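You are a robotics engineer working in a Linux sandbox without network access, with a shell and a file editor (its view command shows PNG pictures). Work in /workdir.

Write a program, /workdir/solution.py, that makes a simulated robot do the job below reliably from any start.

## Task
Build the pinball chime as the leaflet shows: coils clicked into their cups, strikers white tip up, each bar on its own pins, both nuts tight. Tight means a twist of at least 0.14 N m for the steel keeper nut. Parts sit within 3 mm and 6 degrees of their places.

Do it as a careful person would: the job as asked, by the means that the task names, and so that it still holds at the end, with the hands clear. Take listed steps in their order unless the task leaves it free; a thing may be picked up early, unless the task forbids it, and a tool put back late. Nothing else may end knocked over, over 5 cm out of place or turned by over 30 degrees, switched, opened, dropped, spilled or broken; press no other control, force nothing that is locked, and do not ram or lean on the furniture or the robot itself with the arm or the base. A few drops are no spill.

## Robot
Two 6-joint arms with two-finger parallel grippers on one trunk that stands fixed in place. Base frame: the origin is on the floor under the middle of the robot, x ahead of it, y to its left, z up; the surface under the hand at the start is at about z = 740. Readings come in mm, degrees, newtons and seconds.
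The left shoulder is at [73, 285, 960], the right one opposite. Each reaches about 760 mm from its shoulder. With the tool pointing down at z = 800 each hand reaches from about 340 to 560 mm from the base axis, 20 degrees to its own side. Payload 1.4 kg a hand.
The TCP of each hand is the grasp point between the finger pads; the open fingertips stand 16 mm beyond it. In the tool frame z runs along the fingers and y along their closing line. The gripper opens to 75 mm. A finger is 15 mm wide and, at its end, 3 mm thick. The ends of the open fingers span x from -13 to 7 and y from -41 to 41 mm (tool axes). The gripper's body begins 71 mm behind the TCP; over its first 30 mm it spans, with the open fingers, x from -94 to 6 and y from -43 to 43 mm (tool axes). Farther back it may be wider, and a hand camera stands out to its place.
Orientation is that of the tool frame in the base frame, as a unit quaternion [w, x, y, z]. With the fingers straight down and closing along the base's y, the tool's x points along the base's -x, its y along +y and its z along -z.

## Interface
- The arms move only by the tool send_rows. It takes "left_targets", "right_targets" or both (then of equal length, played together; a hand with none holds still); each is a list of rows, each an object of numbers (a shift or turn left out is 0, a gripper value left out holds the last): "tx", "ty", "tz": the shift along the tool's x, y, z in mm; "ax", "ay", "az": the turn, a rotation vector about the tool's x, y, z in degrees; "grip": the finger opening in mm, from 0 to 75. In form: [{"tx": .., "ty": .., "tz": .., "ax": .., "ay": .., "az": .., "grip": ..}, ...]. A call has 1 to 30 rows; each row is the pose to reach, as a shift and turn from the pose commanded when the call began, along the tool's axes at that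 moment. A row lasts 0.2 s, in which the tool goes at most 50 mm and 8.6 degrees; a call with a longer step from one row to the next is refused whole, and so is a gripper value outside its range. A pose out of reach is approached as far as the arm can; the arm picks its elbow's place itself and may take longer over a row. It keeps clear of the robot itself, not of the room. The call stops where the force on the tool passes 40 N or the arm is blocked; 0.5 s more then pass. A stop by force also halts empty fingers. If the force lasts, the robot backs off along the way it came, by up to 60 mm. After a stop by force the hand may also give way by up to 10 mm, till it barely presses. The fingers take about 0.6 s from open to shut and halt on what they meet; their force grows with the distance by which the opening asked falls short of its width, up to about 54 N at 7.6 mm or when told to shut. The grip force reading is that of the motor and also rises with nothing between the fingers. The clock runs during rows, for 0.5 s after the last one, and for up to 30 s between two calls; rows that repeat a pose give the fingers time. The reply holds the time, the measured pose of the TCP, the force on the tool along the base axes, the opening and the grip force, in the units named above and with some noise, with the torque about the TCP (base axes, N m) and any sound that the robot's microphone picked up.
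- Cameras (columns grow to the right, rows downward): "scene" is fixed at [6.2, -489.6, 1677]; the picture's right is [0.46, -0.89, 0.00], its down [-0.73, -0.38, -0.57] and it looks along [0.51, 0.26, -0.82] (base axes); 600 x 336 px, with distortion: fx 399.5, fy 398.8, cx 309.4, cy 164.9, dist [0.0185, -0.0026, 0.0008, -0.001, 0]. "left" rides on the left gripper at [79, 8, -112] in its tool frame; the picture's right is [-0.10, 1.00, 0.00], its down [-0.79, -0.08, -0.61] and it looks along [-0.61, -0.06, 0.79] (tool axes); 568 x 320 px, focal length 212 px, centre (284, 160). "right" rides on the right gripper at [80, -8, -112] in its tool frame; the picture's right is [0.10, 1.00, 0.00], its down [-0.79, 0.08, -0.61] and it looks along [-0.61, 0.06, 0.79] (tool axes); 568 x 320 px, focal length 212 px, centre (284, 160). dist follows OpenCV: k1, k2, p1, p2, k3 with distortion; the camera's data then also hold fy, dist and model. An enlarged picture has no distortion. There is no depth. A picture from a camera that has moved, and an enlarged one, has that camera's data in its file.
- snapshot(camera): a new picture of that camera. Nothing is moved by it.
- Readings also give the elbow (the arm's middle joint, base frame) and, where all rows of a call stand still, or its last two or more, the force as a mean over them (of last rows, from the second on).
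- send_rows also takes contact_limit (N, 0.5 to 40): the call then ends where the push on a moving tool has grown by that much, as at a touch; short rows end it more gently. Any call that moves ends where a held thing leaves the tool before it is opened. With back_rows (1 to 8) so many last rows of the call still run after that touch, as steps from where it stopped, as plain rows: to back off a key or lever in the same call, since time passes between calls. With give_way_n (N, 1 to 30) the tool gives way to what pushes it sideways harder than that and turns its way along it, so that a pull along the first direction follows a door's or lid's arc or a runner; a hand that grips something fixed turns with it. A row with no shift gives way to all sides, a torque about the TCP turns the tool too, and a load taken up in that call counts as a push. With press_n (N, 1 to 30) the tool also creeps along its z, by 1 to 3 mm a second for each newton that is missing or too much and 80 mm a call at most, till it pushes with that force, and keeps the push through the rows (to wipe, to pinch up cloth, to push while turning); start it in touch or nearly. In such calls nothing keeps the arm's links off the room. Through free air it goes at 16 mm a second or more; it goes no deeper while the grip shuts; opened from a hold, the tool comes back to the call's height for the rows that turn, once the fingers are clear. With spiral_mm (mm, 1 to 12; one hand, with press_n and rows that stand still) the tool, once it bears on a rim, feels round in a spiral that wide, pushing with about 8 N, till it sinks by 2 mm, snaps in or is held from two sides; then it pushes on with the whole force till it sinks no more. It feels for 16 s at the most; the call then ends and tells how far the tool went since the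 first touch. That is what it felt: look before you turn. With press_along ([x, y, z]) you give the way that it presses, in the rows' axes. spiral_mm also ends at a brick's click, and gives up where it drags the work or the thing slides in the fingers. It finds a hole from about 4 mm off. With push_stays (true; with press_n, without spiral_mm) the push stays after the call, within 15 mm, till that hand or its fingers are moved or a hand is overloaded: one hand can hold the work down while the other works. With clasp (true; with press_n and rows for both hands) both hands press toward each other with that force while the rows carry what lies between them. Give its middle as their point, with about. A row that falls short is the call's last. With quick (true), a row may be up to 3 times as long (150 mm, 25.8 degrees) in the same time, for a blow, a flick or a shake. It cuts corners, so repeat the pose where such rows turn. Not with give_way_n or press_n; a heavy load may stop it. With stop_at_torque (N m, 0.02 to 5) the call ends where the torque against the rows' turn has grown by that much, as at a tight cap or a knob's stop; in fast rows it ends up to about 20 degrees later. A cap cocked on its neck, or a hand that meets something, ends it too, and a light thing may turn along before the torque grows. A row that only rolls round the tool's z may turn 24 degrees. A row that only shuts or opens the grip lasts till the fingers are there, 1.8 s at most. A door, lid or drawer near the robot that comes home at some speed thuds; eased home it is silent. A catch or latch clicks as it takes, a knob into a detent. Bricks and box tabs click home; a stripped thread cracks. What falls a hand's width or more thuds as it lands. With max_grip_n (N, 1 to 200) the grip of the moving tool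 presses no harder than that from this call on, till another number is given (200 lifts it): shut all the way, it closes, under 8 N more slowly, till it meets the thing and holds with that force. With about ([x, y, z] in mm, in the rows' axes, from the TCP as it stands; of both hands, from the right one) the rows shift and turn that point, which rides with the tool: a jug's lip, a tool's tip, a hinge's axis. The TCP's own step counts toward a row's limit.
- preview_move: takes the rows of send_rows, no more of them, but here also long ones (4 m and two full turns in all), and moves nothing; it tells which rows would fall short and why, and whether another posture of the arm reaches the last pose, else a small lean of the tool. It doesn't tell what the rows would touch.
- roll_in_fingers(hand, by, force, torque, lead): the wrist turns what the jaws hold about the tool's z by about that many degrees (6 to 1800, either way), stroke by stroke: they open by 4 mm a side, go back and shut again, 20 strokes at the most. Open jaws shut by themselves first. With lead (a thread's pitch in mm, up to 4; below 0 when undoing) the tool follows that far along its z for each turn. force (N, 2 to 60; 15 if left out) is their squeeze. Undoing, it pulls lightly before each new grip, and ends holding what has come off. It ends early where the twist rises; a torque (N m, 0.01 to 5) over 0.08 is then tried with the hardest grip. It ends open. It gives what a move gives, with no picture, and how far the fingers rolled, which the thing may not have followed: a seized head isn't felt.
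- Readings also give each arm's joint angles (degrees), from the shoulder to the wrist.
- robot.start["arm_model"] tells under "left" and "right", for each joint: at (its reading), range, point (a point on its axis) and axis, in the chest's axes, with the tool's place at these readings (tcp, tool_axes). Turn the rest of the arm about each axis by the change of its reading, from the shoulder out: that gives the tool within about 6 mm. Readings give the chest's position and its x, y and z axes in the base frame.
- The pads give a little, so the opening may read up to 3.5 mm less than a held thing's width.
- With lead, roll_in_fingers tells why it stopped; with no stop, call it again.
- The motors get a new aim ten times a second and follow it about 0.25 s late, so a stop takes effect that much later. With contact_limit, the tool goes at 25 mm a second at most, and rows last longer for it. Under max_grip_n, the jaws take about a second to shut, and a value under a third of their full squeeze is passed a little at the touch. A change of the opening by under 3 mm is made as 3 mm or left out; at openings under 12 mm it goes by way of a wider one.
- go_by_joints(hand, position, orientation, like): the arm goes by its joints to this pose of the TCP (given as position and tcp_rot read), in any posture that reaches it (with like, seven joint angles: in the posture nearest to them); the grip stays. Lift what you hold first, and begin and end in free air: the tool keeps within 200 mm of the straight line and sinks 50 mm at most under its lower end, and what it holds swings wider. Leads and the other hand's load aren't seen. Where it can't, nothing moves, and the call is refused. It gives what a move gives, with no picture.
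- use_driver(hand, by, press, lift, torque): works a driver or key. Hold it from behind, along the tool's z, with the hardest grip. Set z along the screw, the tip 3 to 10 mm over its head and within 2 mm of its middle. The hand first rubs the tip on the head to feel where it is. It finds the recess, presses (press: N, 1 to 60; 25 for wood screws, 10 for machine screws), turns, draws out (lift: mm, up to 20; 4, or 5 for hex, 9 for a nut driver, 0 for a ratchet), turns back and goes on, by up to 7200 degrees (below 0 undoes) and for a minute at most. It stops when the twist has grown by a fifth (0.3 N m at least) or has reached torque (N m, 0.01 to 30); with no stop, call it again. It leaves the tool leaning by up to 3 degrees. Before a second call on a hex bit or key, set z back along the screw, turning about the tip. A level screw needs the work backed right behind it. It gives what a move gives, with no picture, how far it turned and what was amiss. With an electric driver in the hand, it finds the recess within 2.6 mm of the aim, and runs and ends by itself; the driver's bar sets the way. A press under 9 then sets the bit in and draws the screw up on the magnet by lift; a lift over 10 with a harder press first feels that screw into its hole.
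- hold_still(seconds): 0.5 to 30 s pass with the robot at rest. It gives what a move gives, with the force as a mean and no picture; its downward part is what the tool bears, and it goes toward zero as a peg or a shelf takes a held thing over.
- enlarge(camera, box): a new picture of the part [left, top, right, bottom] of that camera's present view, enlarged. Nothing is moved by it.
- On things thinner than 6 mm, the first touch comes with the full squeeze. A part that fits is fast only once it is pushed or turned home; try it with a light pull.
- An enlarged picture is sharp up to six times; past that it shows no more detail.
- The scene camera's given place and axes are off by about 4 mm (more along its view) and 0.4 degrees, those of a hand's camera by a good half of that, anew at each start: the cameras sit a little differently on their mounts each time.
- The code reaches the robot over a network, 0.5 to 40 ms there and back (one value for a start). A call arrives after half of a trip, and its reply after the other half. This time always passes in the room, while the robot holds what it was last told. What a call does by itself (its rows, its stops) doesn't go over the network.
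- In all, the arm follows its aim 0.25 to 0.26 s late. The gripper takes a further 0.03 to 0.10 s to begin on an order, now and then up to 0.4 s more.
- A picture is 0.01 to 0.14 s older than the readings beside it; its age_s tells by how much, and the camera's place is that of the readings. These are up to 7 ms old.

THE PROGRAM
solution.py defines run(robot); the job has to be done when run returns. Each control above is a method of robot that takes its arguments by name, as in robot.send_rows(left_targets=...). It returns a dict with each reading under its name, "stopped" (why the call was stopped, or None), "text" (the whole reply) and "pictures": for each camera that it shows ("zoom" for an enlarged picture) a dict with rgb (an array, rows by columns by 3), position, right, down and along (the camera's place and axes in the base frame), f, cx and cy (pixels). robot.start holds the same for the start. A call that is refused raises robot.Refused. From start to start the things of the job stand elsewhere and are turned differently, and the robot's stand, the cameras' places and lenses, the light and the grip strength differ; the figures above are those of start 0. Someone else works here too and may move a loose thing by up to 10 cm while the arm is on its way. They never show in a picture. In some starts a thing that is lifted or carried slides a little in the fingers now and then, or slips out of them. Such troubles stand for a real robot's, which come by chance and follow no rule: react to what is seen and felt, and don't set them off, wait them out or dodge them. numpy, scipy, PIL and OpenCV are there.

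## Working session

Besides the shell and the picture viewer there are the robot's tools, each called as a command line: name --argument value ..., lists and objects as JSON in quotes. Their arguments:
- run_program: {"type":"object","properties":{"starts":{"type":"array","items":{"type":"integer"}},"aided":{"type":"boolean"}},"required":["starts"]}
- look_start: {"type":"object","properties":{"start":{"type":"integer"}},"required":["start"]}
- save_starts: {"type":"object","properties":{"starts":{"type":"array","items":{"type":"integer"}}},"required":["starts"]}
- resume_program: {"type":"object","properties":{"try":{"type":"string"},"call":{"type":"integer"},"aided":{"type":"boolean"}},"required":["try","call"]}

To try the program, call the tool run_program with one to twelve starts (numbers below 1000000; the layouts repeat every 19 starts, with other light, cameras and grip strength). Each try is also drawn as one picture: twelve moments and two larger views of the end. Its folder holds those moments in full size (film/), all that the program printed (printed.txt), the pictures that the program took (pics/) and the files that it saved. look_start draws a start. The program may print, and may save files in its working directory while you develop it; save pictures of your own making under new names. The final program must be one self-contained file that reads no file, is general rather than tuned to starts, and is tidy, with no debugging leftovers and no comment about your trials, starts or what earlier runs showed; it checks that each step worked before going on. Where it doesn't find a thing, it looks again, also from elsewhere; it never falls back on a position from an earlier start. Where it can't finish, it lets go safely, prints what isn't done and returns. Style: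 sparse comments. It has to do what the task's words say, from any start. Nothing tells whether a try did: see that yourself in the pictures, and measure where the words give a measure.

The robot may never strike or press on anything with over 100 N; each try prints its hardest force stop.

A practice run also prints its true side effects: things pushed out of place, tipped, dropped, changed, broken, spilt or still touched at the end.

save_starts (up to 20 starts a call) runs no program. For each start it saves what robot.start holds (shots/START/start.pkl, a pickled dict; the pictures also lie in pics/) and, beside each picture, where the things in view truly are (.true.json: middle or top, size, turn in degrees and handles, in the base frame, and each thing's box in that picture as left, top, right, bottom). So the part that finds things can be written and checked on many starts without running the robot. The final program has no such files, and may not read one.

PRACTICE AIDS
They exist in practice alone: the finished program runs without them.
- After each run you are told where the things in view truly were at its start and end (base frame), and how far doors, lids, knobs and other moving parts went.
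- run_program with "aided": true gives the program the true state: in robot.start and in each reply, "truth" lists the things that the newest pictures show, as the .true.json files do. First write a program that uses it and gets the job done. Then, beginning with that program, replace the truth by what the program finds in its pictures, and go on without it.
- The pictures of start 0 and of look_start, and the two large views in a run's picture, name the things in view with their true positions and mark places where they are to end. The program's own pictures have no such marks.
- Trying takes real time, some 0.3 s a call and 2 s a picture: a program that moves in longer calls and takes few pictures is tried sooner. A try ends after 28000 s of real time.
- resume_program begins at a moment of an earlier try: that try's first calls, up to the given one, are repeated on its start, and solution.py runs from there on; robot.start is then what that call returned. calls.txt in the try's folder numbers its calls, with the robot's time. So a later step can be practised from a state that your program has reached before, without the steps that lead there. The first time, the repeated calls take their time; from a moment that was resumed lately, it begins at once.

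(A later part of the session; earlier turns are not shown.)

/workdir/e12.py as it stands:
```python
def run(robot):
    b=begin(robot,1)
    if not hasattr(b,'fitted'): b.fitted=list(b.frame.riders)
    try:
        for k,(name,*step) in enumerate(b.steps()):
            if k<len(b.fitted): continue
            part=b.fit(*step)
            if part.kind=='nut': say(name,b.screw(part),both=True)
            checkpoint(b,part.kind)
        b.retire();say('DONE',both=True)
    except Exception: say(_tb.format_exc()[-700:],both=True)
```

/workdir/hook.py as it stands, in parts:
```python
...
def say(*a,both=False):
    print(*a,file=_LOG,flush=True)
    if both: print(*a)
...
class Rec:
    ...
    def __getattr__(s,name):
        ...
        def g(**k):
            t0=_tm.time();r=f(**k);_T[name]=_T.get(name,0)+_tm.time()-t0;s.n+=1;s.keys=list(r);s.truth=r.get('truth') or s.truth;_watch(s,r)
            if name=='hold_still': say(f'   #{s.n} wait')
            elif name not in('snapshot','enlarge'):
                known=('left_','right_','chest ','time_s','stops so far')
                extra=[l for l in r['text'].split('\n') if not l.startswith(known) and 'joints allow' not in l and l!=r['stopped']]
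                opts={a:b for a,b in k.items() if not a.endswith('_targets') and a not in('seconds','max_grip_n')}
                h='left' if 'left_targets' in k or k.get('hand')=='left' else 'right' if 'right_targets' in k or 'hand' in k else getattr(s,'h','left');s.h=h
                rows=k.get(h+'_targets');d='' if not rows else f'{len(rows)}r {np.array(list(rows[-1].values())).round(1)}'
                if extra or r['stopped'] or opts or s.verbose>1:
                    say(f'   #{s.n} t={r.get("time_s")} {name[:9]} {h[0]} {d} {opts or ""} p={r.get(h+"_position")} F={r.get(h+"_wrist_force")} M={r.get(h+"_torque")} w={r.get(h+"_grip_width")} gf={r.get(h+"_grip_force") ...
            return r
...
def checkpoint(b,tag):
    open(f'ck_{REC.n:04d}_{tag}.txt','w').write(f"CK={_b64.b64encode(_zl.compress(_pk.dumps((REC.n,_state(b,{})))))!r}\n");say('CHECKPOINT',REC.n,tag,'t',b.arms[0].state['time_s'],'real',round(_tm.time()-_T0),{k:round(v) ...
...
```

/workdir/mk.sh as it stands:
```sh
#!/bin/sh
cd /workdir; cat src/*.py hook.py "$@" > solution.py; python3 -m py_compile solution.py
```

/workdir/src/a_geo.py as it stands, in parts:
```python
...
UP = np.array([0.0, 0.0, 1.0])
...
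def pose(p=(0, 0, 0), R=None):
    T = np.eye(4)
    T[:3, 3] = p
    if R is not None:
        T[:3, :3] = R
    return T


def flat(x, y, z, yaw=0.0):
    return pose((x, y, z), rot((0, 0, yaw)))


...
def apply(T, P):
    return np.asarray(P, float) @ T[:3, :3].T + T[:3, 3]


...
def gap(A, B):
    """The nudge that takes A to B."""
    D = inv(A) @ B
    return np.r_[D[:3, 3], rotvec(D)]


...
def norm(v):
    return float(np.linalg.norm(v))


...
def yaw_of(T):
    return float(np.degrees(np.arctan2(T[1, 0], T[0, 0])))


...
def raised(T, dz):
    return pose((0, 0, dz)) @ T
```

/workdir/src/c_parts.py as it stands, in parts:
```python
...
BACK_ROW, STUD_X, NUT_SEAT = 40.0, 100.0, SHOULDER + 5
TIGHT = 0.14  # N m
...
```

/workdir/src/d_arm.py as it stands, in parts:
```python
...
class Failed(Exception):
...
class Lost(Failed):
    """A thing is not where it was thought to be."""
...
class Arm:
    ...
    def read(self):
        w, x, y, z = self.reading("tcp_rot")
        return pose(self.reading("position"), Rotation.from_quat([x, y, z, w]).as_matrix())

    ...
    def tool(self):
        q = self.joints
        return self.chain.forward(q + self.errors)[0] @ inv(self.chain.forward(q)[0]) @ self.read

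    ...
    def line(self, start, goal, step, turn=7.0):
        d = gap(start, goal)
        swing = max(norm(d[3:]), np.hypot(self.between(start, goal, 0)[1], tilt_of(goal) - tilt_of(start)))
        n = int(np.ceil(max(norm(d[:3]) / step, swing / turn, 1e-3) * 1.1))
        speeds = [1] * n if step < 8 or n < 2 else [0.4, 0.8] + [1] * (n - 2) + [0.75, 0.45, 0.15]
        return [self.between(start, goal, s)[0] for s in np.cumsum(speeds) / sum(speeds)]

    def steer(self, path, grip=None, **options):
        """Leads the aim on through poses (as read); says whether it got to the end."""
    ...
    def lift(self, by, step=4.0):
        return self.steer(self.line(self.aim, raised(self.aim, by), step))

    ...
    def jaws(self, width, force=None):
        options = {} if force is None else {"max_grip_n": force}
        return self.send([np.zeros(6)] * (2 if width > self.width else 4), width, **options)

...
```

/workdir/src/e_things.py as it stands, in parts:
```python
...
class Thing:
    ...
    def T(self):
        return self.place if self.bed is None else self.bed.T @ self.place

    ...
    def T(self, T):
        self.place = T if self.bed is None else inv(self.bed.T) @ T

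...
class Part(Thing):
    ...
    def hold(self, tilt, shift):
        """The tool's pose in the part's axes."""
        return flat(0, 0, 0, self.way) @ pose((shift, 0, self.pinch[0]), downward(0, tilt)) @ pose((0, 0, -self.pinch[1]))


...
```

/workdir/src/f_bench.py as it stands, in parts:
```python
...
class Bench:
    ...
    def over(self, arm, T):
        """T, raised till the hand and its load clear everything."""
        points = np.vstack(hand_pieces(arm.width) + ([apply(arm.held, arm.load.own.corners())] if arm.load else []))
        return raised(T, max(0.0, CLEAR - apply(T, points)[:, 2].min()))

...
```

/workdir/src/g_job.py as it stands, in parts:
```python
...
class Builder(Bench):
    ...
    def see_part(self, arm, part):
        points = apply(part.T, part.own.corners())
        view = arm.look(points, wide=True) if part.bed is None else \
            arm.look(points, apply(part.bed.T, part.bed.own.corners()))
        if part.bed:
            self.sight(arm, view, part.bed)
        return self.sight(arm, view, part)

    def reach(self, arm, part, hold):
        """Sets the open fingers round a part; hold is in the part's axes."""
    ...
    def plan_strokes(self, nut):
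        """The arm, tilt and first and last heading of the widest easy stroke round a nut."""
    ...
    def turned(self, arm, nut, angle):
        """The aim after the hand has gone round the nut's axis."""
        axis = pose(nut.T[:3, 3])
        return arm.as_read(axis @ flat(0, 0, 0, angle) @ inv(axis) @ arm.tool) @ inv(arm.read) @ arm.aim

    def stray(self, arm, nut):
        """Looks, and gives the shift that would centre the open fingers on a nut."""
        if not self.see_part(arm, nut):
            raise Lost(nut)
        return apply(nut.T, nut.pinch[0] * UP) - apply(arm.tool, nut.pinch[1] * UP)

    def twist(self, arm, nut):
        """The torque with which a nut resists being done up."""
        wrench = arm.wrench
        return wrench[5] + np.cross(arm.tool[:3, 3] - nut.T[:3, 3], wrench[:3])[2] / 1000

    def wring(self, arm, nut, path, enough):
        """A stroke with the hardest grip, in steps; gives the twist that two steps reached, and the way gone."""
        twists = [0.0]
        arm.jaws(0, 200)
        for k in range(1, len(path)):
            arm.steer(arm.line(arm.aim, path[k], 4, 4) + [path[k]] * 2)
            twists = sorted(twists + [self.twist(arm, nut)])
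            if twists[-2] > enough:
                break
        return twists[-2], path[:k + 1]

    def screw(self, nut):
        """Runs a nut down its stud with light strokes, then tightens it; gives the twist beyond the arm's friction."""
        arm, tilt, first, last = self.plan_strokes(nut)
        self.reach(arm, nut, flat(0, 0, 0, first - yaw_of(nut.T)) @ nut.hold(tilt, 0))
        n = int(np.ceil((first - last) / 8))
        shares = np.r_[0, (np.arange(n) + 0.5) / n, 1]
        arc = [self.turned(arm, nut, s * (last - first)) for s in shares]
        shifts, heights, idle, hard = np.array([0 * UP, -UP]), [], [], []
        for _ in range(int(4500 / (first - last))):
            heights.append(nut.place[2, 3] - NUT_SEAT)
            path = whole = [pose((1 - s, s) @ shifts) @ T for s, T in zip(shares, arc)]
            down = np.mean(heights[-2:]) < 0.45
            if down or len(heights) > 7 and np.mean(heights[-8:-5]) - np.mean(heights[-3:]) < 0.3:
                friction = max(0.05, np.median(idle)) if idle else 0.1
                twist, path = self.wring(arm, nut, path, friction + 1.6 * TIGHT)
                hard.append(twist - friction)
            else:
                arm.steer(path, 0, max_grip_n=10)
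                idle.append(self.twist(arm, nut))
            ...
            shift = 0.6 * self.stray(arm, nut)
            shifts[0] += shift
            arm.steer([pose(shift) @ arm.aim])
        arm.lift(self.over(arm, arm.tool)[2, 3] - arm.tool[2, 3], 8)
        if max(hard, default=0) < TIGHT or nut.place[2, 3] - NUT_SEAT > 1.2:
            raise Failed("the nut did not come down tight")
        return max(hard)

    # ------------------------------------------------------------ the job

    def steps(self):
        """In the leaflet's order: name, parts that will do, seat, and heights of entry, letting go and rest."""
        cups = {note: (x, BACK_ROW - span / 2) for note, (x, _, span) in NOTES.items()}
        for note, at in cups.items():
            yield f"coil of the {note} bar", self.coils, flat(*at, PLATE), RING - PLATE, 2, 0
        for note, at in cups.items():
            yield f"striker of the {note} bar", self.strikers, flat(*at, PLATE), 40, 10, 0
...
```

```bash
cd /workdir; grep -v "sees \| load " runs/024*/log.txt | sed "s/'centre': //g; s/  */ /g; s/'tilt': //g" | cut -c1-150
```

```text
 #1111 TRUTH chime coil [493. 105. 766.] -80.0 0
 #1111 TRUTH chime coil [522. 56. 766.] -69.0 0
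 #1111 TRUTH steel keeper nut [ 482. -201. 768.] -89.0 0
 #1111 wait
 #1113 wait
#1114 PLAN nut ('left', array([ 478.34, -129.73, 760.83]), 'tilt', 32, array([-6.36, 0. , 19.68])) 3.6 s
 #1132 TRUTH steel keeper nut [489. 213. 850.] -44.0 0
 #1134 TRUTH chime striker [494. 105. 774.] -53.0 0
 #1134 TRUTH chime striker [522. 57. 774.] -49.0 0
 #1134 OFFSET [-1.06 -0.28 24.79 -0.3 0.18 0.07] F [ 0.5 -0.3 -0.4 -0.01 -0.03 0.01]
 #1137 OFFSET [ 0.43 1.45 22.93 -0.04 -0.29 0.36] F [ 0.8 0.1 0.1 0.02 0.04 -0.02]
 #1140 OFFSET [ 0.17 0.16 12.04 -0.16 0.11 -0.17] F [-0.5 -0.1 1.2 0.02 0.01 0.03]
 #1143 OFFSET [ 0.2 0.09 7.99 -0.19 0.19 -0.15] F [-0.5 0.6 0.5 -0.01 0.03 -0.02]
 #1146 OFFSET [-0.17 -0.14 4.22 0.06 -0. -0.16] F [ 2.8 -1.2 1.3 -0.05 0.16 0.02]
 #1148 TRUTH steel keeper nut [489. 213. 829.] -44.0 0
 #1151 RESULT nut [-0.71 -0.06 0.36 0.02 -0.02 -0. ]
#1151 STROKES left 0 180.0
 #1165 TWIST 0.013 [ 5.8 -1.4 1.8] 19.3 11.6 [137.0]
 #1168 STRAY [0.04 0.11 2.54] z 6.32
 #1171 STRAY [1.42 3.09 2.82] z 5.76
 #1173 TWIST 0.051 [1.6 0.8 0.7] 19.2 14.3 [-41.0]
 #1176 STRAY [-0.01 1.19 3.18] z 5.72
 #1179 STRAY [-0.15 0.4 -0.47] z 5.66
 #1181 TWIST 0.02 [2. 0. 0.9] 19.5 7.5 [143.0]
 #1184 STRAY [0.3 0.18 1.01] z 5.96
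 #1187 STRAY [-0.32 1.13 -0.57] z 5.67
 #1189 TWIST 0.022 [3. 0.4 0.9] 19.1 10.4 [-32.0]
 #1192 STRAY [0.32 1.12 1.53] z 5.6
 #1195 STRAY [0.28 0.27 0.98] z 5.06
 #1197 TWIST 0.062 [ 2.5 -1.1 1.4] 18.9 11.3 [155.0]
 #1200 STRAY [0.57 1.45 1.02] z 5.39
 #1203 STRAY [ 0.59 -0.22 0.67] z 3.84
 #1205 TWIST 0.026 [ 6.1 -1.7 0.9] 19.1 6.2 [-24.0]
 #1208 STRAY [-0.21 0.37 -1.87] z 3.77
 #1211 STRAY [ 0.34 0.49 -1.2 ] z 4.38
 #1213 TWIST -0.0 [ 1.3 -0.5 1. ] 18.9 12.0 [157.0]
 #1216 STRAY [ 0.07 -0.12 0.81] z 4.19
 #1219 STRAY [-0.26 -0.05 -1.67] z 3.27
 #1221 TWIST -0.0 [ 3.6 -1.2 0.6] 19.1 6.8 [-24.0]
 #1224 STRAY [-0.11 0.97 1.45] z 2.89
 #1227 STRAY [ 0.51 0.11 -0.12] z 3.83
 #1229 TWIST 0.075 [-4. 2.1 0.7] 18.8 13.7 [156.0]
 #1232 STRAY [-0.02 0.48 0.04] z 3.69
 #1235 STRAY [-0.02 -0.71 1.15] z 3.74
 #1237 TWIST 0.03 [ 1.4 -0.7 0.6] 18.9 12.5 [-24.0]
 #1240 STRAY [ 0.54 1.03 -0.03] z 3.73
 #1243 STRAY [-0.57 -0.14 -2.55] z 3.57
 #1245 TWIST 0.04 [ 3.7 -1.1 1.4] 19.1 7.1 [156.0]
 #1248 STRAY [-0.13 0.29 -0.59] z 3.43
 #1251 STRAY [ 0.22 0.66 -0.4 ] z 1.72
 #1253 TWIST 0.029 [ 2.1 -0.9 1.2] 18.9 11.2 [-23.0]
 #1256 STRAY [-0.31 -0.01 0.51] z 2.55
 #1259 STRAY [ 0.23 0.32 -0.1 ] z 1.84
 #1261 t=1198.2 send_rows l 25r [ 1.4 -2.2 2.2 1. -0.3 180. 0. ] p=[497.6, 196.1, 840.2] F=[0.3, -0.3, 0.0] M=[-0.05, -0.05, 0.0] w=0.6 gf=0.1 stopped
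 #1261 TWIST 0.002 [ 0.3 -0.3 0. ] 0.6 0.1 [-51.0]
 #1264 STRAY [-6.77 16.53 0.79] z -0.34
 #1268 STRAY [ 2.79 -5.08 0.38] z 0.48
 #1270 TRUTH steel keeper nut [488. 213. 824.] -51.0 0
 #1270 t=1212.0 send_rows l 25r [-10.1 6.2 2.4 1. -0.3 180. 0. ] p=[505.8, 214.9, 843.3] F=[-0.9, 0.7, -0.2] M=[-0.02, -0.05, -0.02] w=0.0 gf=31.9 sto
 #1270 TWIST -0.005 [-0.9 0.7 -0.2] 0.0 31.9 [-51.0]
 #1273 STRAY [-16.51 -3.36 -3.02] z 1.55
 #1277 STRAY [2.22 0.21 0.6 ] z 1.67
 #1279 TWIST 0.043 [ 3.5 -0.9 0.1] 19.1 6.4 [-51.0]
 #1282 STRAY [ 5.51 -8.38 2.23] z 1.18
 #1285 STRAY [-0.51 0.8 -2.56] z 2.18
 #1287 TWIST 0.032 [5.4 0. 0.5] 19.3 7.1 [-52.0]
 #1290 STRAY [ 6.19 -6.1 2.72] z 2.29
 #1293 STRAY [-0.07 0.09 -0.06] z 0.83
 #1295 TWIST 0.088 [ 6.8 -1.3 0.4] 19.1 10.0 [-57.0]
 #1298 STRAY [ 4.45 -2.45 -0.47] z 1.9
 #1301 STRAY [0.62 0.75 0.46] z 1.34
 #1303 TWIST 0.091 [-4.3 1.8 0. ] 19.1 9.5 [-58.0]
 #1306 STRAY [ 4.73 -0.58 2.14] z 1.77
 #1309 STRAY [ 0.06 -0.11 -0.33] z 1.85
 #1312 TWIST 0.159 [-3. -0.1 0.2] 18.3 58.9 [-61.0]
 #1313 TWIST 0.159 [-1.9 -0.4 0. ] 18.3 58.9 [-67.0]
 #1314 TWIST 0.22 [-0.7 -0.8 0.5] 18.3 59.5 [-73.0]
 #1315 TWIST 0.32 [ 0. -1.3 0.3] 18.3 58.8 [-79.0]
 #1316 TWIST 0.33 [-0.5 -0.8 1.5] 18.4 58.9 [-85.0]
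 #1319 STRAY [-1.36 -3.05 0.89] z 1.23
Traceback (most recent call last):
 File "solution.py", line 1565, in run
 if part.kind=='nut': say(name,b.screw(part),both=True)
 ~~~~~~~^^^^^^
 File "solution.py", line 1356, in screw
 raise Failed("the nut did not come down tight")
<run_path>.Failed: the nut did not come down tight
```

```bash
cd /workdir && python3 - <<'E'
p='src/g_job.py';s=open(p).read()
a=s.index("    def stray(self, arm, nut):");b=s.index("    # ------------------------------------------------------------ the job")
s=s[:a]+'''    def stray(self, arm, nut):
        """Looks, and gives the shift that would centre the open fingers on a nut."""
        if not self.see_part(arm, nut):
            raise Lost(nut)
        middle = apply(self.frame.T, (*nut.place[:2, 3], NUT_SEAT + nut.pinch[0] + 1))
        return np.clip(middle - apply(arm.tool, nut.pinch[1] * UP), -4, 4)

    def twist(self, arm, nut):
        """The torque with which a nut resists being done up."""
        wrench = arm.wrench
        return wrench[5] + np.cross(arm.tool[:3, 3] - nut.T[:3, 3], wrench[:3])[2] / 1000

    def wring(self, arm, nut, path, enough):
        """Goes along a path in steps till the twist is enough; gives the twist reached twice, and the steps taken."""
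        twists, taken = [0.0, self.twist(arm, nut)], 0
        while taken < len(path) and sorted(twists)[-2] < enough:
            arm.steer(arm.line(arm.aim, path[taken], 4, 4) + [path[taken]] * 2)
            twists.append(self.twist(arm, nut))
            taken += 1
        return sorted(twists)[-2], taken

    def screw(self, nut):
        """Runs a nut down its stud and tightens it; gives the twist beyond the arm's own friction."""
        arm, tilt, first, last = self.plan_strokes(nut)
        self.reach(arm, nut, flat(0, 0, 0, first - yaw_of(nut.T)) @ nut.hold(tilt, 0))
        n = int(np.ceil((first - last) / 8))
        shares = np.r_[0, (np.arange(n) + 0.5) / n, 1]
        arc = [self.turned(arm, nut, s * (last - first)) for s in shares]
        shifts, idle, hard = np.array([-2 * UP, -2 * UP]), [0.05], [0.0]
        for _ in range(int(4500 / (first - last))):
            path = [pose((1 - s, s) @ shifts) @ T for s, T in zip(shares, arc)]
            friction, done = max(0.04, np.median(idle)), 1
            arm.steer([path[0]] * 2, 0, max_grip_n=200)
            if max(hard) < TIGHT:
                free = arm.steer(path[1:], stop_at_torque=0.12)
                done = len(path) if free else 1 + int(np.argmin([norm(gap(arm.aim, T)[3:]) for T in path]))
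                idle += [self.twist(arm, nut)] * free
            if done < len(path):
                twist, taken = self.wring(arm, nut, path[done:], friction + 1.7 * TIGHT)
                hard.append(twist - friction)
                done += taken
            arm.jaws(nut.width + self.GAPE)
            if max(hard) > 1.7 * TIGHT or sum(twist > TIGHT for twist in hard) > 3:
                break
            if done == len(path):
                shifts[1] += 0.6 * self.stray(arm, nut)
            arm.steer([raised(T, 4) for T in path[:done][::-1]] + [raised(path[0], 2), path[0]])
            shifts[0] += 0.6 * self.stray(arm, nut)
        self.extra(arm, nut, path, done)
        arm.lift(self.over(arm, arm.tool)[2, 3] - arm.tool[2, 3], 8)
        if not self.see_part(arm, nut):
            raise Lost(nut)
        if max(hard) < TIGHT or nut.place[2, 3] - NUT_SEAT > 2.5:
            raise Failed("the nut did not come down tight")
        return max(hard)

'''+s[b:]
open(p,'w').write(s)
E
cat > e13.py <<'E'
def extra(s,arm,nut,path,done):
    checkpoint(s,'tight')
    m=len(path)-2
    arm.steer([raised(T,3) for T in (path[done-1:m] if done<m else [])]+[path[m]])
    arm.steer([pose(s.stray(arm,nut))@arm.aim]);d=pose(arm.aim[:3,3]-path[m][:3,3]);path=[d@T for T in path]
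    arm.jaws(0,200);say('loosen')
    for k in range(m-1,m-10,-1):
        arm.steer(arm.line(arm.aim,path[k],4,4)+[path[k]]*2);s.twist(arm,nut)
    arm.jaws(nut.width+s.GAPE);arm.steer([path[0] if 0 else T for T in path[k:0:-1]]);arm.steer([pose(s.stray(arm,nut))@arm.aim]);d=pose(arm.aim[:3,3]-path[1][:3,3]);path=[d@T for T in path]
    arm.jaws(0,200);say('tighten')
    for k in range(2,16):
        arm.steer(arm.line(arm.aim,path[k],4,4)+[path[k]]*2)
        if s.twist(arm,nut)>.55: break
    arm.jaws(nut.width+s.GAPE);s.stray(arm,nut)
Builder.extra=extra
E
./mk.sh runs/018*/ck_1110* e13.py e12.py
```

```text
(no output)
```

resume_program --try "018_start7" --call 1110 --aided true

```text
start 7: the program ran to its end; ended at 1670 s after 465 calls; force stops 0; side effects: none; picture: runs/025_start7/film.png
truly, at the start (base frame, mm): chime frame middle [495.0, 105.0, 784.0], turned -65.0 degrees; chime striker middle [545.0, -103.0, 773.0], turned -89.0 degrees; long chime bar middle [446.0, 328.0, 756.0], turned -100.0 degrees; chime striker middle [546.0, -165.0, 773.0], turned -89.0 degrees; medium chime bar middle [467.0, 458.0, 756.0], turned -100.0 degrees; chime striker middle [547.0, -227.0, 773.0], turned -89.0 degrees; short chime bar middle [456.0, 393.0, 756.0], turned -100.0 degrees; red keeper strip middle [332.0, 238.0, 756.0], turned -78.0 degrees; chime coil middle [613.0, -100.0, 781.0], turned -89.0 degrees; chime coil middle [614.0, -164.0, 781.0], turned -89.0 degrees; chime coil middle [615.0, -228.0, 781.0], turned -89.0 degrees; steel keeper nut middle [481.0, -131.0, 768.0], turned -89.0 degrees; steel keeper nut middle [482.0, -201.0, 768.0], turned -89.0 degrees; keeper rest middle [332.0, 238.0, 747.0], turned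 12.0 degrees; chime bar rest middle [456.0, 393.0, 747.0], turned -100.0 degrees; chime parts block middle [546.0, -165.0, 750.0], turned -89.0 degrees
truly, at the end (base frame, mm): chime frame middle [494.0, 106.0, 784.0], turned -66.0 degrees; long chime bar middle [464.0, 153.0, 808.0], turned -66.0 degrees; medium chime bar middle [493.0, 105.0, 808.0], turned -65.0 degrees; chime striker middle [521.0, 57.0, 774.0], turned -49.0 degrees; short chime bar middle [521.0, 56.0, 808.0], turned -65.0 degrees; red keeper strip middle [531.0, 122.0, 815.0], turned -66.0 degrees; chime coil middle [465.0, 154.0, 766.0], turned -80.0 degrees; chime coil middle [493.0, 105.0, 766.0], turned -80.0 degrees; chime coil middle [521.0, 56.0, 766.0], turned -69.0 degrees; steel keeper nut middle [489.0, 213.0, 824.0], turned -94.0 degrees; steel keeper nut middle [572.0, 31.0, 824.0], turned -98.0 degrees; keeper rest middle [332.0, 238.0, 747.0], turned 12.0 degrees; chime bar rest middle [456.0, 393.0, 747.0], turned -100.0 degrees; chime parts block middle [546.0, -165.0, 750.0], turned -89.0 degrees
left nut 0.2500851637474273
right nut 0.25556588486313436
DONE
```

```bash
cd /workdir; grep -v "sees \| load \|STRAY\|TRUTH" runs/025*/log.txt | sed "s/'centre': //g; s/  */ /g; s/'tilt': //g; s/send_rows . [0-9]*r \[[^]]*\]//; s/ p=\[[^]]*\]//; s/{'stop_at_torque': 0.12}/SAT/" | grep -v "SAT.*gf=[0-9.]* *$"| cut -c1-130; grep STRAY runs/025*/log.txt | sed 's/.*STRAY//; s/  */ /g' | tail -46 | paste - - - -
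```

```text
 #1111 wait
 #1113 wait
#1114 PLAN nut ('left', array([ 478.34, -129.73, 760.83]), 'tilt', 32, array([-6.36, 0. , 19.68])) 3.2 s
 #1140 OFFSET [-1.56 0.05 23.02 -0.3 -0.12 -0.05] F [ 0.9 0.6 0.9 -0.03 0.03 0. ]
 #1143 OFFSET [-0.01 0.82 23.22 0.01 -0.14 0.21] F [-0.4 -0.3 0.1 -0.01 0.03 -0.03]
 #1146 OFFSET [-0.28 -0.38 12.35 -0.15 0.15 -0.45] F [ 0. 0.8 -1.1 0.01 0.02 0.01]
 #1149 OFFSET [ 1.11 -1.07 8.77 -0.11 0.06 -0.44] F [-0.2 1. 0.6 -0.06 0.02 0.01]
 #1152 OFFSET [-0.25 -0.15 4.3 0.13 -0.03 -0.23] F [-5.3 0.6 1.4 -0.08 -0.07 -0.01]
 #1157 RESULT nut [-0.85 -0.06 0.43 0.02 -0.03 -0. ]
#1157 STROKES left 0 180.0
 #1169 TWIST 0.04 [1. 0.6 2.8] 18.8 59.0 [136.0]
 #1177 TWIST -0.012 [-3.7 2.5 0.3] 18.8 59.0 [-43.0]
 #1185 TWIST 0.028 [ 7.6 -1.3 0.2] 18.8 59.6 [137.0]
 #1193 TWIST 0.032 [ 2.6 -1.6 0.2] 18.8 58.9 [-43.0]
 #1201 TWIST 0.049 [ 3. -0.6 0.1] 18.8 58.6 [138.0]
 #1209 TWIST 0.03 [0.5 0.1 0.4] 18.8 58.5 [-41.0]
 #1217 TWIST 0.031 [-3.1 1.2 -0.3] 18.8 59.3 [140.0]
 #1225 TWIST 0.018 [ 1.9 -2.6 0.6] 18.8 59.0 [-38.0]
 #1233 TWIST -0.018 [-3. 1. -0.8] 18.8 59.2 [143.0]
 #1241 TWIST 0.02 [-0.4 -0.6 0.1] 18.6 59.1 [-35.0]
 #1249 TWIST 0.063 [-4.2 1.5 0.3] 18.4 59.0 [148.0]
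 #1257 TWIST -0.041 [1.1 0.1 1.2] 18.4 59.0 [-28.0]
 #1265 t=1191.2  SAT F=[1.1, 0.3, 0.8] M=[-0.24, -0.41, 0.04] w=18.4 gf=58.8 stopped in row 5 (left hand): the torque grew by the 
 #1265 TWIST 0.041 [1.1 0.3 0.8] 18.4 58.8 [-56.0]
 #1265 TWIST 0.041 [1.1 0.3 0.8] 18.4 58.8 [-56.0]
 #1266 TWIST 0.151 [ 0.7 -1.3 0.2] 18.4 59.4 [-60.0]
 #1267 TWIST 0.18 [-1.7 -0.7 0. ] 18.4 58.9 [-67.0]
 #1268 TWIST 0.26 [-0.6 -0.3 0.3] 18.3 59.2 [-74.0]
 #1269 TWIST 0.29 [-0.8 -0.3 -0.4] 18.3 59.0 [-79.0]
 #1270 TWIST 0.401 [ 4. -1.4 -1.2] 18.4 58.8 [-84.0]
CHECKPOINT 1271 tight t 1199.7 real 256 {'hold_still': 1, 'snapshot': 2, 'send_rows': 198, 'enlarge': 25}
loosen
 #1277 TWIST -0.241 [0.2 1.5 0. ] 18.4 59.2 [-79.0]
 #1278 TWIST -0.212 [1.9 0.9 0.6] 18.4 58.8 [-72.0]
 #1279 TWIST -0.099 [-1.4 0.5 0.4] 18.4 59.1 [-64.0]
 #1280 TWIST -0.068 [-1.6 0.9 -0.3] 18.4 59.0 [-56.0]
 #1281 TWIST -0.059 [-1.3 0.8 1. ] 18.4 58.8 [-47.0]
 #1282 TWIST -0.051 [-0.9 1.3 0.2] 18.4 59.2 [-40.0]
 #1283 TWIST -0.041 [ 1.7 -1.3 0. ] 18.4 58.9 [-31.0]
 #1284 TWIST -0.029 [-0.8 -0.3 -0.1] 18.4 58.7 [-23.0]
 #1285 TWIST -0.028 [-3. 1.8 0.3] 18.4 58.7 [-15.0]
tighten
 #1292 TWIST 0.04 [-2.1 -0.1 -0.9] 18.8 59.1 [-20.0]
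 #1293 TWIST 0.018 [-1.9 0.3 0.4] 18.8 59.3 [-28.0]
 #1294 TWIST 0.038 [-2.6 -0.1 0.3] 18.8 58.5 [-35.0]
 #1295 TWIST 0.048 [-4.5 0.5 -0.3] 18.8 58.8 [-43.0]
 #1296 TWIST 0.07 [-3.1 -0.2 -0.2] 18.8 58.7 [-51.0]
 #1297 TWIST 0.14 [-1.7 -0.5 -1.6] 18.8 59.0 [-58.0]
 #1298 TWIST 0.131 [ 0.6 -0.7 0.2] 18.8 58.6 [-65.0]
 #1299 TWIST 0.199 [-0.8 0.7 -0.6] 18.8 59.2 [-72.0]
 #1300 TWIST 0.189 [-1.7 0.5 0.7] 18.4 58.9 [-72.0]
 #1301 TWIST 0.25 [ 1.8 -1.4 -0.7] 18.3 58.5 [-75.0]
 #1302 TWIST 0.328 [-2.9 0.5 -0.8] 18.3 59.0 [-81.0]
 #1303 TWIST 0.377 [-3.7 0.9 -0.8] 18.3 58.9 [-87.0]
 #1304 TWIST 0.51 [ 1.4 -0.8 -0.1] 18.4 58.8 [-93.0]
 #1305 TWIST 0.39 [ 0.3 -0.3 -0.4] 18.8 58.8 [-94.0]
left nut 0.2500851637474273
CHECKPOINT 1311 nut t 1251.7 real 320 {'hold_still': 1, 'snapshot': 3, 'send_rows': 258, 'enlarge': 28}
#1311 PLAN nut ('right', array([ 484.61, -198.25, 761.05]), 'tilt', 36, array([-7.05, 0. , 19.21])) 2.1 s
 #1332 OFFSET [-0.09 0.3 14.91 0.76 1.1 -0.01] F [-0.5 -0.8 0.1 -0.01 -0.01 -0.01]
 #1335 OFFSET [ 0.45 -0.2 22.24 -0.04 -0.06 -0.04] F [1.5 0. 0.4 0.02 0. 0.02]
 #1338 OFFSET [-0.5 1.15 11.99 0.1 -0.01 0.07] F [ 1.6 0.7 -0.6 -0.01 -0.01 0.02]
 #1341 OFFSET [ 0.97 -0.49 13.37 -0.08 -0.07 -0.2 ] F [ 0.4 -0.2 0.2 -0.02 0. 0.01]
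 #1344 OFFSET [ 0.83 -0.11 14.71 -0.02 -0.32 -0.16] F [1.4 0.5 0.7 0.01 0.03 0.04]
 #1347 OFFSET [ 0.64 -0.09 14.71 0.01 -0.2 -0.25] F [ 1.1 -0.2 -0.1 0.02 -0.01 0.02]
 #1350 OFFSET [ 0.38 0.04 8.61 -0. -0.17 -0.22] F [-4.2 -2.4 0.4 0.01 0.04 0. ]
 #1353 OFFSET [-0.2 0.19 4.56 -0.01 0.21 -0.13] F [ 0.1 0. 0.2 -0.01 -0.07 -0.02]
 #1358 RESULT nut [-0.21 0.17 0.09 -0.02 0.07 -0. ]
#1358 STROKES left 42 120.0
 #1381 TWIST -0.015 [ 3.6 -0.7 0.6] 18.4 59.0 [-169.0]
 #1389 TWIST 0.145 [-8.3 1.3 -0.1] 18.6 59.2 [72.0]
 #1397 TWIST 0.029 [-5.7 1.4 -1.3] 18.6 59.1 [-47.0]
 #1405 TWIST 0.111 [-6.9 1.1 -1.1] 18.3 58.9 [-165.0]
 #1413 TWIST 0.138 [-7.3 1.9 -0.9] 18.4 58.9 [76.0]
 #1421 TWIST 0.116 [-7. 2.2 -0.8] 18.4 58.7 [-44.0]
 #1429 TWIST 0.032 [-2. -0.2 -0.7] 18.4 59.1 [-163.0]
 #1437 TWIST 0.097 [-4.2 0.5 0.3] 18.4 59.4 [77.0]
 #1445 TWIST 0.108 [-6.1 1.6 -0.9] 18.3 58.9 [-43.0]
 #1453 TWIST 0.137 [-8.7 2.3 -1.3] 18.4 59.2 [-163.0]
 #1461 TWIST 0.042 [-2.8 0. -2.1] 18.3 59.2 [77.0]
 #1469 TWIST -0.006 [-3.1 0. -0.7] 18.3 59.1 [-43.0]
 #1477 TWIST 0.083 [-3.4 0.4 -2. ] 18.4 59.8 [-163.0]
 #1485 TWIST 0.165 [-10.7 2.7 -1. ] 18.3 59.2 [77.0]
 #1493 TWIST 0.075 [-5.9 0.8 -2.7] 18.4 59.1 [-43.0]
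 #1501 TWIST 0.032 [-6.2 1.4 -1.7] 18.3 59.0 [-163.0]
 #1509 TWIST 0.056 [-8.4 1.7 -3.4] 18.4 58.5 [77.0]
 #1517 TWIST 0.137 [-8.4 1.5 -2.1] 18.3 59.1 [-43.0]
 #1525 t=1606.0  SAT F=[-4.2, 4.1, 0.0] M=[0.09, -0.21, -0.07] w=18.4 gf=59.2 stopped in row 3 (left hand): the torque grew by the
 #1525 TWIST -0.104 [-4.2 4.1 0. ] 18.4 59.2 [-56.0]
 #1525 TWIST -0.104 [-4.2 4.1 0. ] 18.4 59.2 [-56.0]
 #1526 TWIST 0.15 [ 2.2 -1.4 -1.3] 18.4 59.4 [-62.0]
 #1527 TWIST 0.118 [ 2.2 -1.5 -0.8] 18.4 58.7 [-70.0]
 #1528 TWIST 0.164 [ 3.2 -1.7 -0.6] 18.4 58.8 [-77.0]
 #1529 TWIST 0.237 [ 0.6 -1.2 -1.5] 18.4 58.8 [-83.0]
 #1530 TWIST 0.269 [ 1.9 -2.6 0.5] 18.4 58.9 [-90.0]
 #1531 TWIST 0.338 [-1.7 0.2 -1.3] 18.6 58.7 [-95.0]
 #1532 TWIST 0.415 [ 1. -1.9 -3.8] 18.8 58.9 [-97.0]
CHECKPOINT 1533 tight t 1617.6 real 743 {'hold_still': 1, 'snapshot': 3, 'send_rows': 582, 'enlarge': 66}
loosen
 #1539 TWIST -0.256 [ 1.2 -0.3 0.9] 18.3 59.4 [-96.0]
 #1540 TWIST -0.186 [1.1 0.2 1. ] 18.3 59.2 [-88.0]
 #1541 TWIST -0.236 [-0.2 -0.8 -0.1] 18.4 58.9 [-80.0]
 #1542 TWIST -0.116 [-0.4 -0.4 1. ] 18.4 58.9 [-72.0]
 #1543 TWIST -0.084 [-1.2 -0.3 2.3] 18.4 59.1 [-64.0]
 #1544 TWIST -0.07 [-0.8 0.4 -0.3] 18.4 59.2 [-55.0]
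 #1545 TWIST -0.052 [ 1. -0.1 1. ] 18.4 59.0 [-47.0]
 #1546 TWIST -0.022 [ 1.3 -1.3 0.1] 18.4 59.2 [-39.0]
 #1547 TWIST -0.043 [-1.3 1.7 0.4] 18.4 59.2 [-30.0]
tighten
 #1554 TWIST 0.059 [ 0.9 -1.2 0.2] 18.8 58.9 [-37.0]
 #1555 TWIST 0.02 [-0.8 0. 1.1] 18.8 58.7 [-45.0]
 #1556 TWIST 0.097 [ 1.2 -1.3 -0.2] 18.8 58.7 [-53.0]
 #1557 TWIST 0.085 [ 0.4 -1. 1. ] 18.8 58.7 [-61.0]
 #1558 TWIST 0.141 [ 1.5 -1. 1. ] 18.8 59.0 [-68.0]
 #1559 TWIST 0.175 [0.7 0.4 2.1] 18.8 59.0 [-76.0]
 #1560 TWIST 0.108 [ 1.1 -0.6 -0.7] 18.4 59.1 [-77.0]
 #1561 TWIST 0.352 [-4.9 1.6 0.1] 18.3 58.6 [-79.0]
 #1562 TWIST 0.262 [ 0.2 -0.8 -1.8] 18.3 58.7 [-86.0]
 #1563 TWIST 0.315 [-0.7 0.1 -1.1] 18.4 58.8 [-92.0]
 #1564 TWIST 0.372 [-0.1 -0.6 1.1] 18.4 59.4 [-97.0]
 #1565 TWIST 0.21 [ 0.2 -0.8 0.1] 18.8 59.1 [-97.0]
 #1566 TWIST 0.114 [-1.3 -0.1 -0.9] 18.4 59.0 [-98.0]
 #1567 TWIST 0.271 [-2.9 -0.1 -0.4] 18.3 59.0 [-98.0]
right nut 0.25556588486313436
CHECKPOINT 1573 nut t 1665.2 real 807 {'hold_still': 1, 'snapshot': 3, 'send_rows': 642, 'enlarge': 69}
DONE
 [-0.15 0.05 0.49] z 2.81	 [-0.75 0.18 -1.6 ] z 2.7	 [0.5 0.06 1.43] z 1.33	 [ 0.91 -0.16 0.48] z 2.35
 [-0.31 -1.57 -0.69] z 2.43	 [0.23 0.17 3.26] z 1.84	 [-1.49 -1.07 2.16] z 0.56	 [ 0.01 0.82 -3.48] z 4.83
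 [-1.39 0.82 -3.64] z 3.85	 [ 0.14 0.73 -0.19] z 4.02	 [ 0.22 -0.42 -1.35] z 4.12	 [-0.12 0.12 0.19] z 4.21
 [-0.52 0.46 -2.26] z 4.14	 [-0.5 0.82 -2.54] z 4.21	 [-0.33 -0.28 1.93] z 3.62	 [-0.1 0.53 1.96] z 3.72
 [-0.22 0.13 -1.74] z 3.6	 [-0.07 -0.01 -0.91] z 3.66	 [ 0.41 -0.16 1.43] z 3.29	 [ 1.18 -0.44 1.8 ] z 3.28
 [ 0.12 -0.69 3.04] z 3.04	 [0.04 0.36 1.97] z 3.11	 [-0.02 0.32 -1.63] z 2.75	 [ 0.12 -0.22 -1.38] z 2.87
 [ 0.13 -0.39 0.45] z 2.5	 [0.1 0.01 1.38] z 2.61	 [ 0.1 0.89 -1.59] z 2.26	 [ 2.13 -0.7 4. ] z 2.29
 [-1.19 0.43 -1.11] z 1.87	 [-0.04 0.3 -1.5 ] z 2.07	 [ 0.58 -0.61 1.22] z 1.58	 [-0.24 -0.55 1.85] z 1.66
 [ 0.56 0.41 -1.44] z 1.6	 [-0.09 -0.84 -0.61] z 1.75	 [0.04 0.04 0.84] z 0.79	 [-0.07 -0.12 1.85] z 0.87
 [-0.32 -0.07 -0.9 ] z 0.84	 [-0.12 0.73 -0.42] z 0.96	 [ 1.15 -0.02 3.24] z 0.28	 [-1.42 0.18 -1.94] z 0.42
 [-0.76 0.97 -1.74] z 0.3	 [ 0.02 0.23 -1.1 ] z 0.37	 [ 0.58 -0.69 3.29] z -0.19	 [ 1.06 0.47 -3.98] z -0.07
 [ 0.09 -1.52 2.48] z -0.11	 [-0.04 0.03 -1.4 ] z 0.0		
```

```bash
cd /workdir && python3 - <<'E'
p='src/g_job.py';s=open(p).read()
s=s.replace("        self.extra(arm, nut, path, done)\n","")
s=s.replace("friction, done = max(0.04, np.median(idle)), 1","friction, done = np.clip(np.median(idle), 0.04, 0.08), 1")
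s=s.replace("1.7 * TIGHT","1.5 * TIGHT")
s=s.replace("shifts[1] += 0.6 * self.stray(arm, nut)","shifts[1] += (0.6, 0.6, 0.35) * self.stray(arm, nut)")
s=s.replace("shifts[0] += 0.6 * self.stray(arm, nut)","shifts[0] += (0.6, 0.6, 0.35) * self.stray(arm, nut)")
open(p,'w').write(s)
p='hook.py';s=open(p).read()
s=s.replace("not in('seconds','max_grip_n')","not in('seconds','max_grip_n','stop_at_torque')")
open(p,'w').write(s)
E
./mk.sh e12.py
```

```text
(no output)
```

run_program --starts '[39,40,43,48]' --aided true

```text
start 39: the program ran to its end; ended at 460 s after 478 calls; force stops 0; side effects: ch bar medium is still touched; picture: runs/026_start39/film.png
truly, at the start (base frame, mm): chime frame middle [466.0, 74.0, 784.0], turned -78.0 degrees; chime striker middle [549.0, -115.0, 773.0], turned -76.0 degrees; long chime bar middle [436.0, 284.0, 756.0], turned -97.0 degrees; chime striker middle [564.0, -175.0, 773.0], turned -76.0 degrees; medium chime bar middle [453.0, 415.0, 756.0], turned -97.0 degrees; chime striker middle [579.0, -235.0, 773.0], turned -76.0 degrees; short chime bar middle [444.0, 349.0, 756.0], turned -97.0 degrees; red keeper strip middle [297.0, 202.0, 756.0], turned -78.0 degrees; chime coil middle [614.0, -96.0, 781.0], turned -76.0 degrees; chime coil middle [630.0, -158.0, 781.0], turned -76.0 degrees; chime coil middle [645.0, -221.0, 781.0], turned -76.0 degrees; steel keeper nut middle [492.0, -157.0, 768.0], turned -76.0 degrees; steel keeper nut middle [509.0, -225.0, 768.0], turned -76.0 degrees; keeper rest middle [297.0, 202.0, 747.0], turned 12.0 degrees; chime bar rest middle [444.0, 349.0, 747.0], turned -97.0 degrees; chime parts block middle [564.0, -175.0, 750.0], turned -76.0 degrees
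truly, at the end (base frame, mm): chime frame middle [466.0, 74.0, 784.0], turned -78.0 degrees; chime striker middle [448.0, 128.0, 774.0], turned -59.0 degrees; long chime bar middle [436.0, 284.0, 756.0], turned -97.0 degrees; chime striker middle [465.0, 74.0, 774.0], turned -67.0 degrees; medium chime bar middle [454.0, 128.0, 815.0], turned -79.0 degrees; chime striker middle [481.0, 19.0, 774.0], turned -71.0 degrees; short chime bar middle [444.0, 349.0, 756.0], turned -97.0 degrees; red keeper strip middle [297.0, 202.0, 756.0], turned -78.0 degrees; chime coil middle [465.0, 73.0, 766.0], turned -84.0 degrees; chime coil middle [448.0, 127.0, 766.0], turned -62.0 degrees; chime coil middle [481.0, 20.0, 766.0], turned -76.0 degrees; steel keeper nut middle [492.0, -157.0, 768.0], turned -76.0 degrees; steel keeper nut middle [509.0, -225.0, 768.0], turned -76.0 degrees; keeper rest middle [297.0, 202.0, 747.0], turned 12.0 degrees; chime bar rest middle [444.0, 349.0, 747.0], turned -97.0 degrees; chime leaflet middle [759.0, 134.0, 873.0], turned -78.0 degrees
Traceback (most recent call last):
  File "solution.py", line 1562, in run
    part=b.fit(*step)
  File "solution.py", line 1380, in fit
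    self.insert(arm, seat, entry, stop)
    ~~~~~~~~~~~^^^^^^^^^^^^^^^^^^^^^^^^
  File "solution.py", line 1246, in insert
    off = self.offset(arm, seat)
  File "solution.py", line 1460, in <lambda>
    setattr(cls,name,lambda *a,**k:f(old,*a,**k))
                                   ~^^^^^^^^^^^^
  File "solution.py", line 1493, in _
    r=old(s,arm,*a);say(f'  #{REC.n} OFFSET',_pose(r),'F',arm.wrench);return r
  File "solution.py", line 1199, in offset
    raise Lost(arm.load)
<run_path>.Lost: the long bar was lost from sight

start 40: the program ran to its end; ended at 377 s after 339 calls; force stops 0; side effects: none; picture: runs/026_start40/film.png
truly, at the start (base frame, mm): chime frame middle [502.0, 109.0, 784.0], turned -78.0 degrees; chime striker middle [542.0, -95.0, 773.0], turned -77.0 degrees; long chime bar middle [476.0, 335.0, 756.0], turned -48.0 degrees; chime striker middle [556.0, -155.0, 773.0], turned -77.0 degrees; medium chime bar middle [388.0, 433.0, 756.0], turned -48.0 degrees; chime striker middle [569.0, -216.0, 773.0], turned -77.0 degrees; short chime bar middle [432.0, 384.0, 756.0], turned -48.0 degrees; red keeper strip middle [332.0, 238.0, 756.0], turned -78.0 degrees; chime coil middle [608.0, -78.0, 781.0], turned -77.0 degrees; chime coil middle [622.0, -141.0, 781.0], turned -77.0 degrees; chime coil middle [636.0, -203.0, 781.0], turned -77.0 degrees; steel keeper nut middle [485.0, -136.0, 768.0], turned -77.0 degrees; steel keeper nut middle [500.0, -204.0, 768.0], turned -77.0 degrees; keeper rest middle [332.0, 238.0, 747.0], turned 12.0 degrees; chime bar rest middle [432.0, 384.0, 747.0], turned -48.0 degrees
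truly, at the end (base frame, mm): chime frame middle [502.0, 109.0, 784.0], turned -78.0 degrees; chime striker middle [484.0, 163.0, 774.0], turned -102.0 degrees; long chime bar middle [476.0, 335.0, 756.0], turned -48.0 degrees; chime striker middle [501.0, 109.0, 774.0], turned -81.0 degrees; medium chime bar middle [388.0, 433.0, 756.0], turned -48.0 degrees; chime striker middle [517.0, 55.0, 774.0], turned -79.0 degrees; short chime bar middle [432.0, 384.0, 756.0], turned -48.0 degrees; red keeper strip middle [332.0, 238.0, 756.0], turned -78.0 degrees; chime coil middle [483.0, 163.0, 766.0], turned -106.0 degrees; chime coil middle [500.0, 109.0, 766.0], turned -81.0 degrees; chime coil middle [517.0, 55.0, 766.0], turned -69.0 degrees; steel keeper nut middle [485.0, -136.0, 768.0], turned -77.0 degrees; steel keeper nut middle [500.0, -204.0, 768.0], turned -77.0 degrees; chime parts block middle [556.0, -155.0, 750.0], turned -77.0 degrees; chime bar rest middle [432.0, 384.0, 747.0], turned -48.0 degrees; chime leaflet middle [790.0, 178.0, 873.0], turned -78.0 degrees
an = self.plan([part for part in parts if part not in self.fitted], self.frame.T @ seat)
  File "solution.py", line 1460, in <lambda>
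    setattr(cls,name,lambda *a,**k:f(old,*a,**k))
                                   ~^^^^^^^^^^^^
  File "solution.py", line 1496, in _
    t=_tm.time();r=old(s,parts,site,*a)
                   ~~~^^^^^^^^^^^^^^^^^
  File "solution.py", line 1134, in plan
    merit = min(merit, stance(arm, part, hold, T, hand, cloud, self.rise(T))[0])
                                                               ~~~~~~~~~^^^
  File "solution.py", line 1120, in rise
    return CLEAR - site[2, 3]
                   ~~~~^^^^^^
TypeError: 'NoneType' object is not subscriptable

start 43: the program ran to its end; ended at 640 s after 609 calls; force stops 0; side effects: none; picture: runs/026_start43/film.png
truly, at the start (base frame, mm): chime frame middle [487.0, 80.0, 784.0], turned -95.0 degrees; chime striker middle [524.0, -99.0, 773.0], turned -78.0 degrees; long chime bar middle [497.0, 362.0, 756.0], turned -55.0 degrees; chime striker middle [536.0, -160.0, 773.0], turned -78.0 degrees; medium chime bar middle [420.0, 470.0, 756.0], turned -55.0 degrees; chime striker middle [549.0, -220.0, 773.0], turned -78.0 degrees; short chime bar middle [459.0, 416.0, 756.0], turned -55.0 degrees; red keeper strip middle [333.0, 240.0, 756.0], turned -84.0 degrees; chime coil middle [590.0, -83.0, 781.0], turned -78.0 degrees; chime coil middle [603.0, -146.0, 781.0], turned -78.0 degrees; chime coil middle [616.0, -209.0, 781.0], turned -78.0 degrees; steel keeper nut middle [466.0, -138.0, 768.0], turned -78.0 degrees; steel keeper nut middle [480.0, -207.0, 768.0], turned -78.0 degrees; keeper rest middle [333.0, 240.0, 747.0], turned 6.0 degrees; chime bar rest middle [459.0, 416.0, 747.0], turned -55.0 degrees; chime parts block middle [536.0, -160.0, 750.0], turned -78.0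 degrees
truly, at the end (base frame, mm): chime frame middle [487.0, 80.0, 784.0], turned -95.0 degrees; chime striker middle [485.0, 136.0, 774.0], turned 2.0 degrees; long chime bar middle [484.0, 136.0, 808.0], turned -95.0 degrees; chime striker middle [485.0, 80.0, 774.0], turned -42.0 degrees; medium chime bar middle [485.0, 80.0, 808.0], turned -94.0 degrees; chime striker middle [486.0, 23.0, 774.0], turned -22.0 degrees; short chime bar middle [486.0, 24.0, 808.0], turned -95.0 degrees; red keeper strip middle [526.0, 77.0, 815.0], turned 85.0 degrees; chime coil middle [485.0, 136.0, 766.0], turned -133.0 degrees; chime coil middle [486.0, 80.0, 766.0], turned -98.0 degrees; chime coil middle [487.0, 24.0, 766.0], turned -96.0 degrees; steel keeper nut middle [466.0, -138.0, 768.0], turned -78.0 degrees; chime parts block middle [536.0, -160.0, 750.0], turned -78.0 degrees; keeper rest middle [333.0, 240.0, 747.0], turned 6.0 degrees; chime leaflet middle [794.0, 169.0, 873.0], turned -78.0 degrees; chime bar rest middle [459.0, 416.0, 747.0], turned -55.0 degrees
Traceback (most recent call last):
  File "solution.py", line 1562, in run
    part=b.fit(*step)
  File "solution.py", line 1378, in fit
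    self.pick(arm, part, hold)
    ~~~~~~~~~^^^^^^^^^^^^^^^^^
  File "solution.py", line 1168, in pick
    self.reach(arm, part, spin @ hold)
    ~~~~~~~~~~^^^^^^^^^^^^^^^^^^^^^^^^
  File "solution.py", line 1154, in reach
    raise Lost(part)
<run_path>.Lost: the nut was lost from sight

start 48: the program ran to its end; ended at 429 s after 459 calls; force stops 0; side effects: none; picture: runs/026_start48/film.png
truly, at the start (base frame, mm): chime frame middle [421.0, 25.0, 784.0], turned -75.0 degrees; chime striker middle [468.0, -168.0, 773.0], turned -82.0 degrees; long chime bar middle [432.0, 282.0, 756.0], turned -96.0 degrees; chime striker middle [477.0, -230.0, 773.0], turned -82.0 degrees; medium chime bar middle [445.0, 414.0, 756.0], turned -96.0 degrees; chime striker middle [485.0, -291.0, 773.0], turned -82.0 degrees; short chime bar middle [439.0, 348.0, 756.0], turned -96.0 degrees; red keeper strip middle [262.0, 167.0, 756.0], turned -78.0 degrees; chime coil middle [535.0, -157.0, 781.0], turned -82.0 degrees; chime coil middle [544.0, -220.0, 781.0], turned -82.0 degrees; chime coil middle [553.0, -284.0, 781.0], turned -82.0 degrees; steel keeper nut middle [407.0, -204.0, 768.0], turned -82.0 degrees; steel keeper nut middle [417.0, -273.0, 768.0], turned -82.0 degrees; chime parts block middle [477.0, -230.0, 750.0], turned -82.0 degrees; keeper rest middle [262.0, 167.0, 747.0], turned 12.0 degrees; chime bar rest middle [439.0, 348.0, 747.0], turned -96.0 degrees
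truly, at the end (base frame, mm): chime frame middle [421.0, 25.0, 784.0], turned -75.0 degrees; chime striker middle [399.0, 77.0, 774.0], turned -81.0 degrees; long chime bar middle [432.0, 282.0, 756.0], turned -96.0 degrees; chime striker middle [419.0, 25.0, 774.0], turned 10.0 degrees; medium chime bar middle [445.0, 414.0, 756.0], turned -96.0 degrees; chime striker middle [440.0, -28.0, 774.0], turned -92.0 degrees; short chime bar middle [439.0, 348.0, 756.0], turned -96.0 degrees; red keeper strip middle [262.0, 167.0, 756.0], turned -78.0 degrees; chime coil middle [399.0, 77.0, 766.0], turned -80.0 degrees; chime coil middle [419.0, 24.0, 766.0], turned -34.0 degrees; chime coil middle [439.0, -28.0, 766.0], turned -77.0 degrees; steel keeper nut middle [407.0, -204.0, 768.0], turned -82.0 degrees; steel keeper nut middle [417.0, -274.0, 768.0], turned -82.0 degrees; keeper rest middle [262.0, 167.0, 747.0], turned 12.0 degrees; chime bar rest middle [439.0, 348.0, 747.0], turned -96.0 degrees; chime parts block middle [477.0, -230.0, 750.0], turned -82.0 degrees
Traceback (most recent call last):
  File "solution.py", line 1562, in run
    part=b.fit(*step)
  File "solution.py", line 1378, in fit
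    self.pick(arm, part, hold)
    ~~~~~~~~~^^^^^^^^^^^^^^^^^
  File "solution.py", line 1168, in pick
    self.reach(arm, part, spin @ hold)
    ~~~~~~~~~~^^^^^^^^^^^^^^^^^^^^^^^^
  File "solution.py", line 1154, in reach
    raise Lost(part)
<run_path>.Lost: the long bar was lost from sight
```

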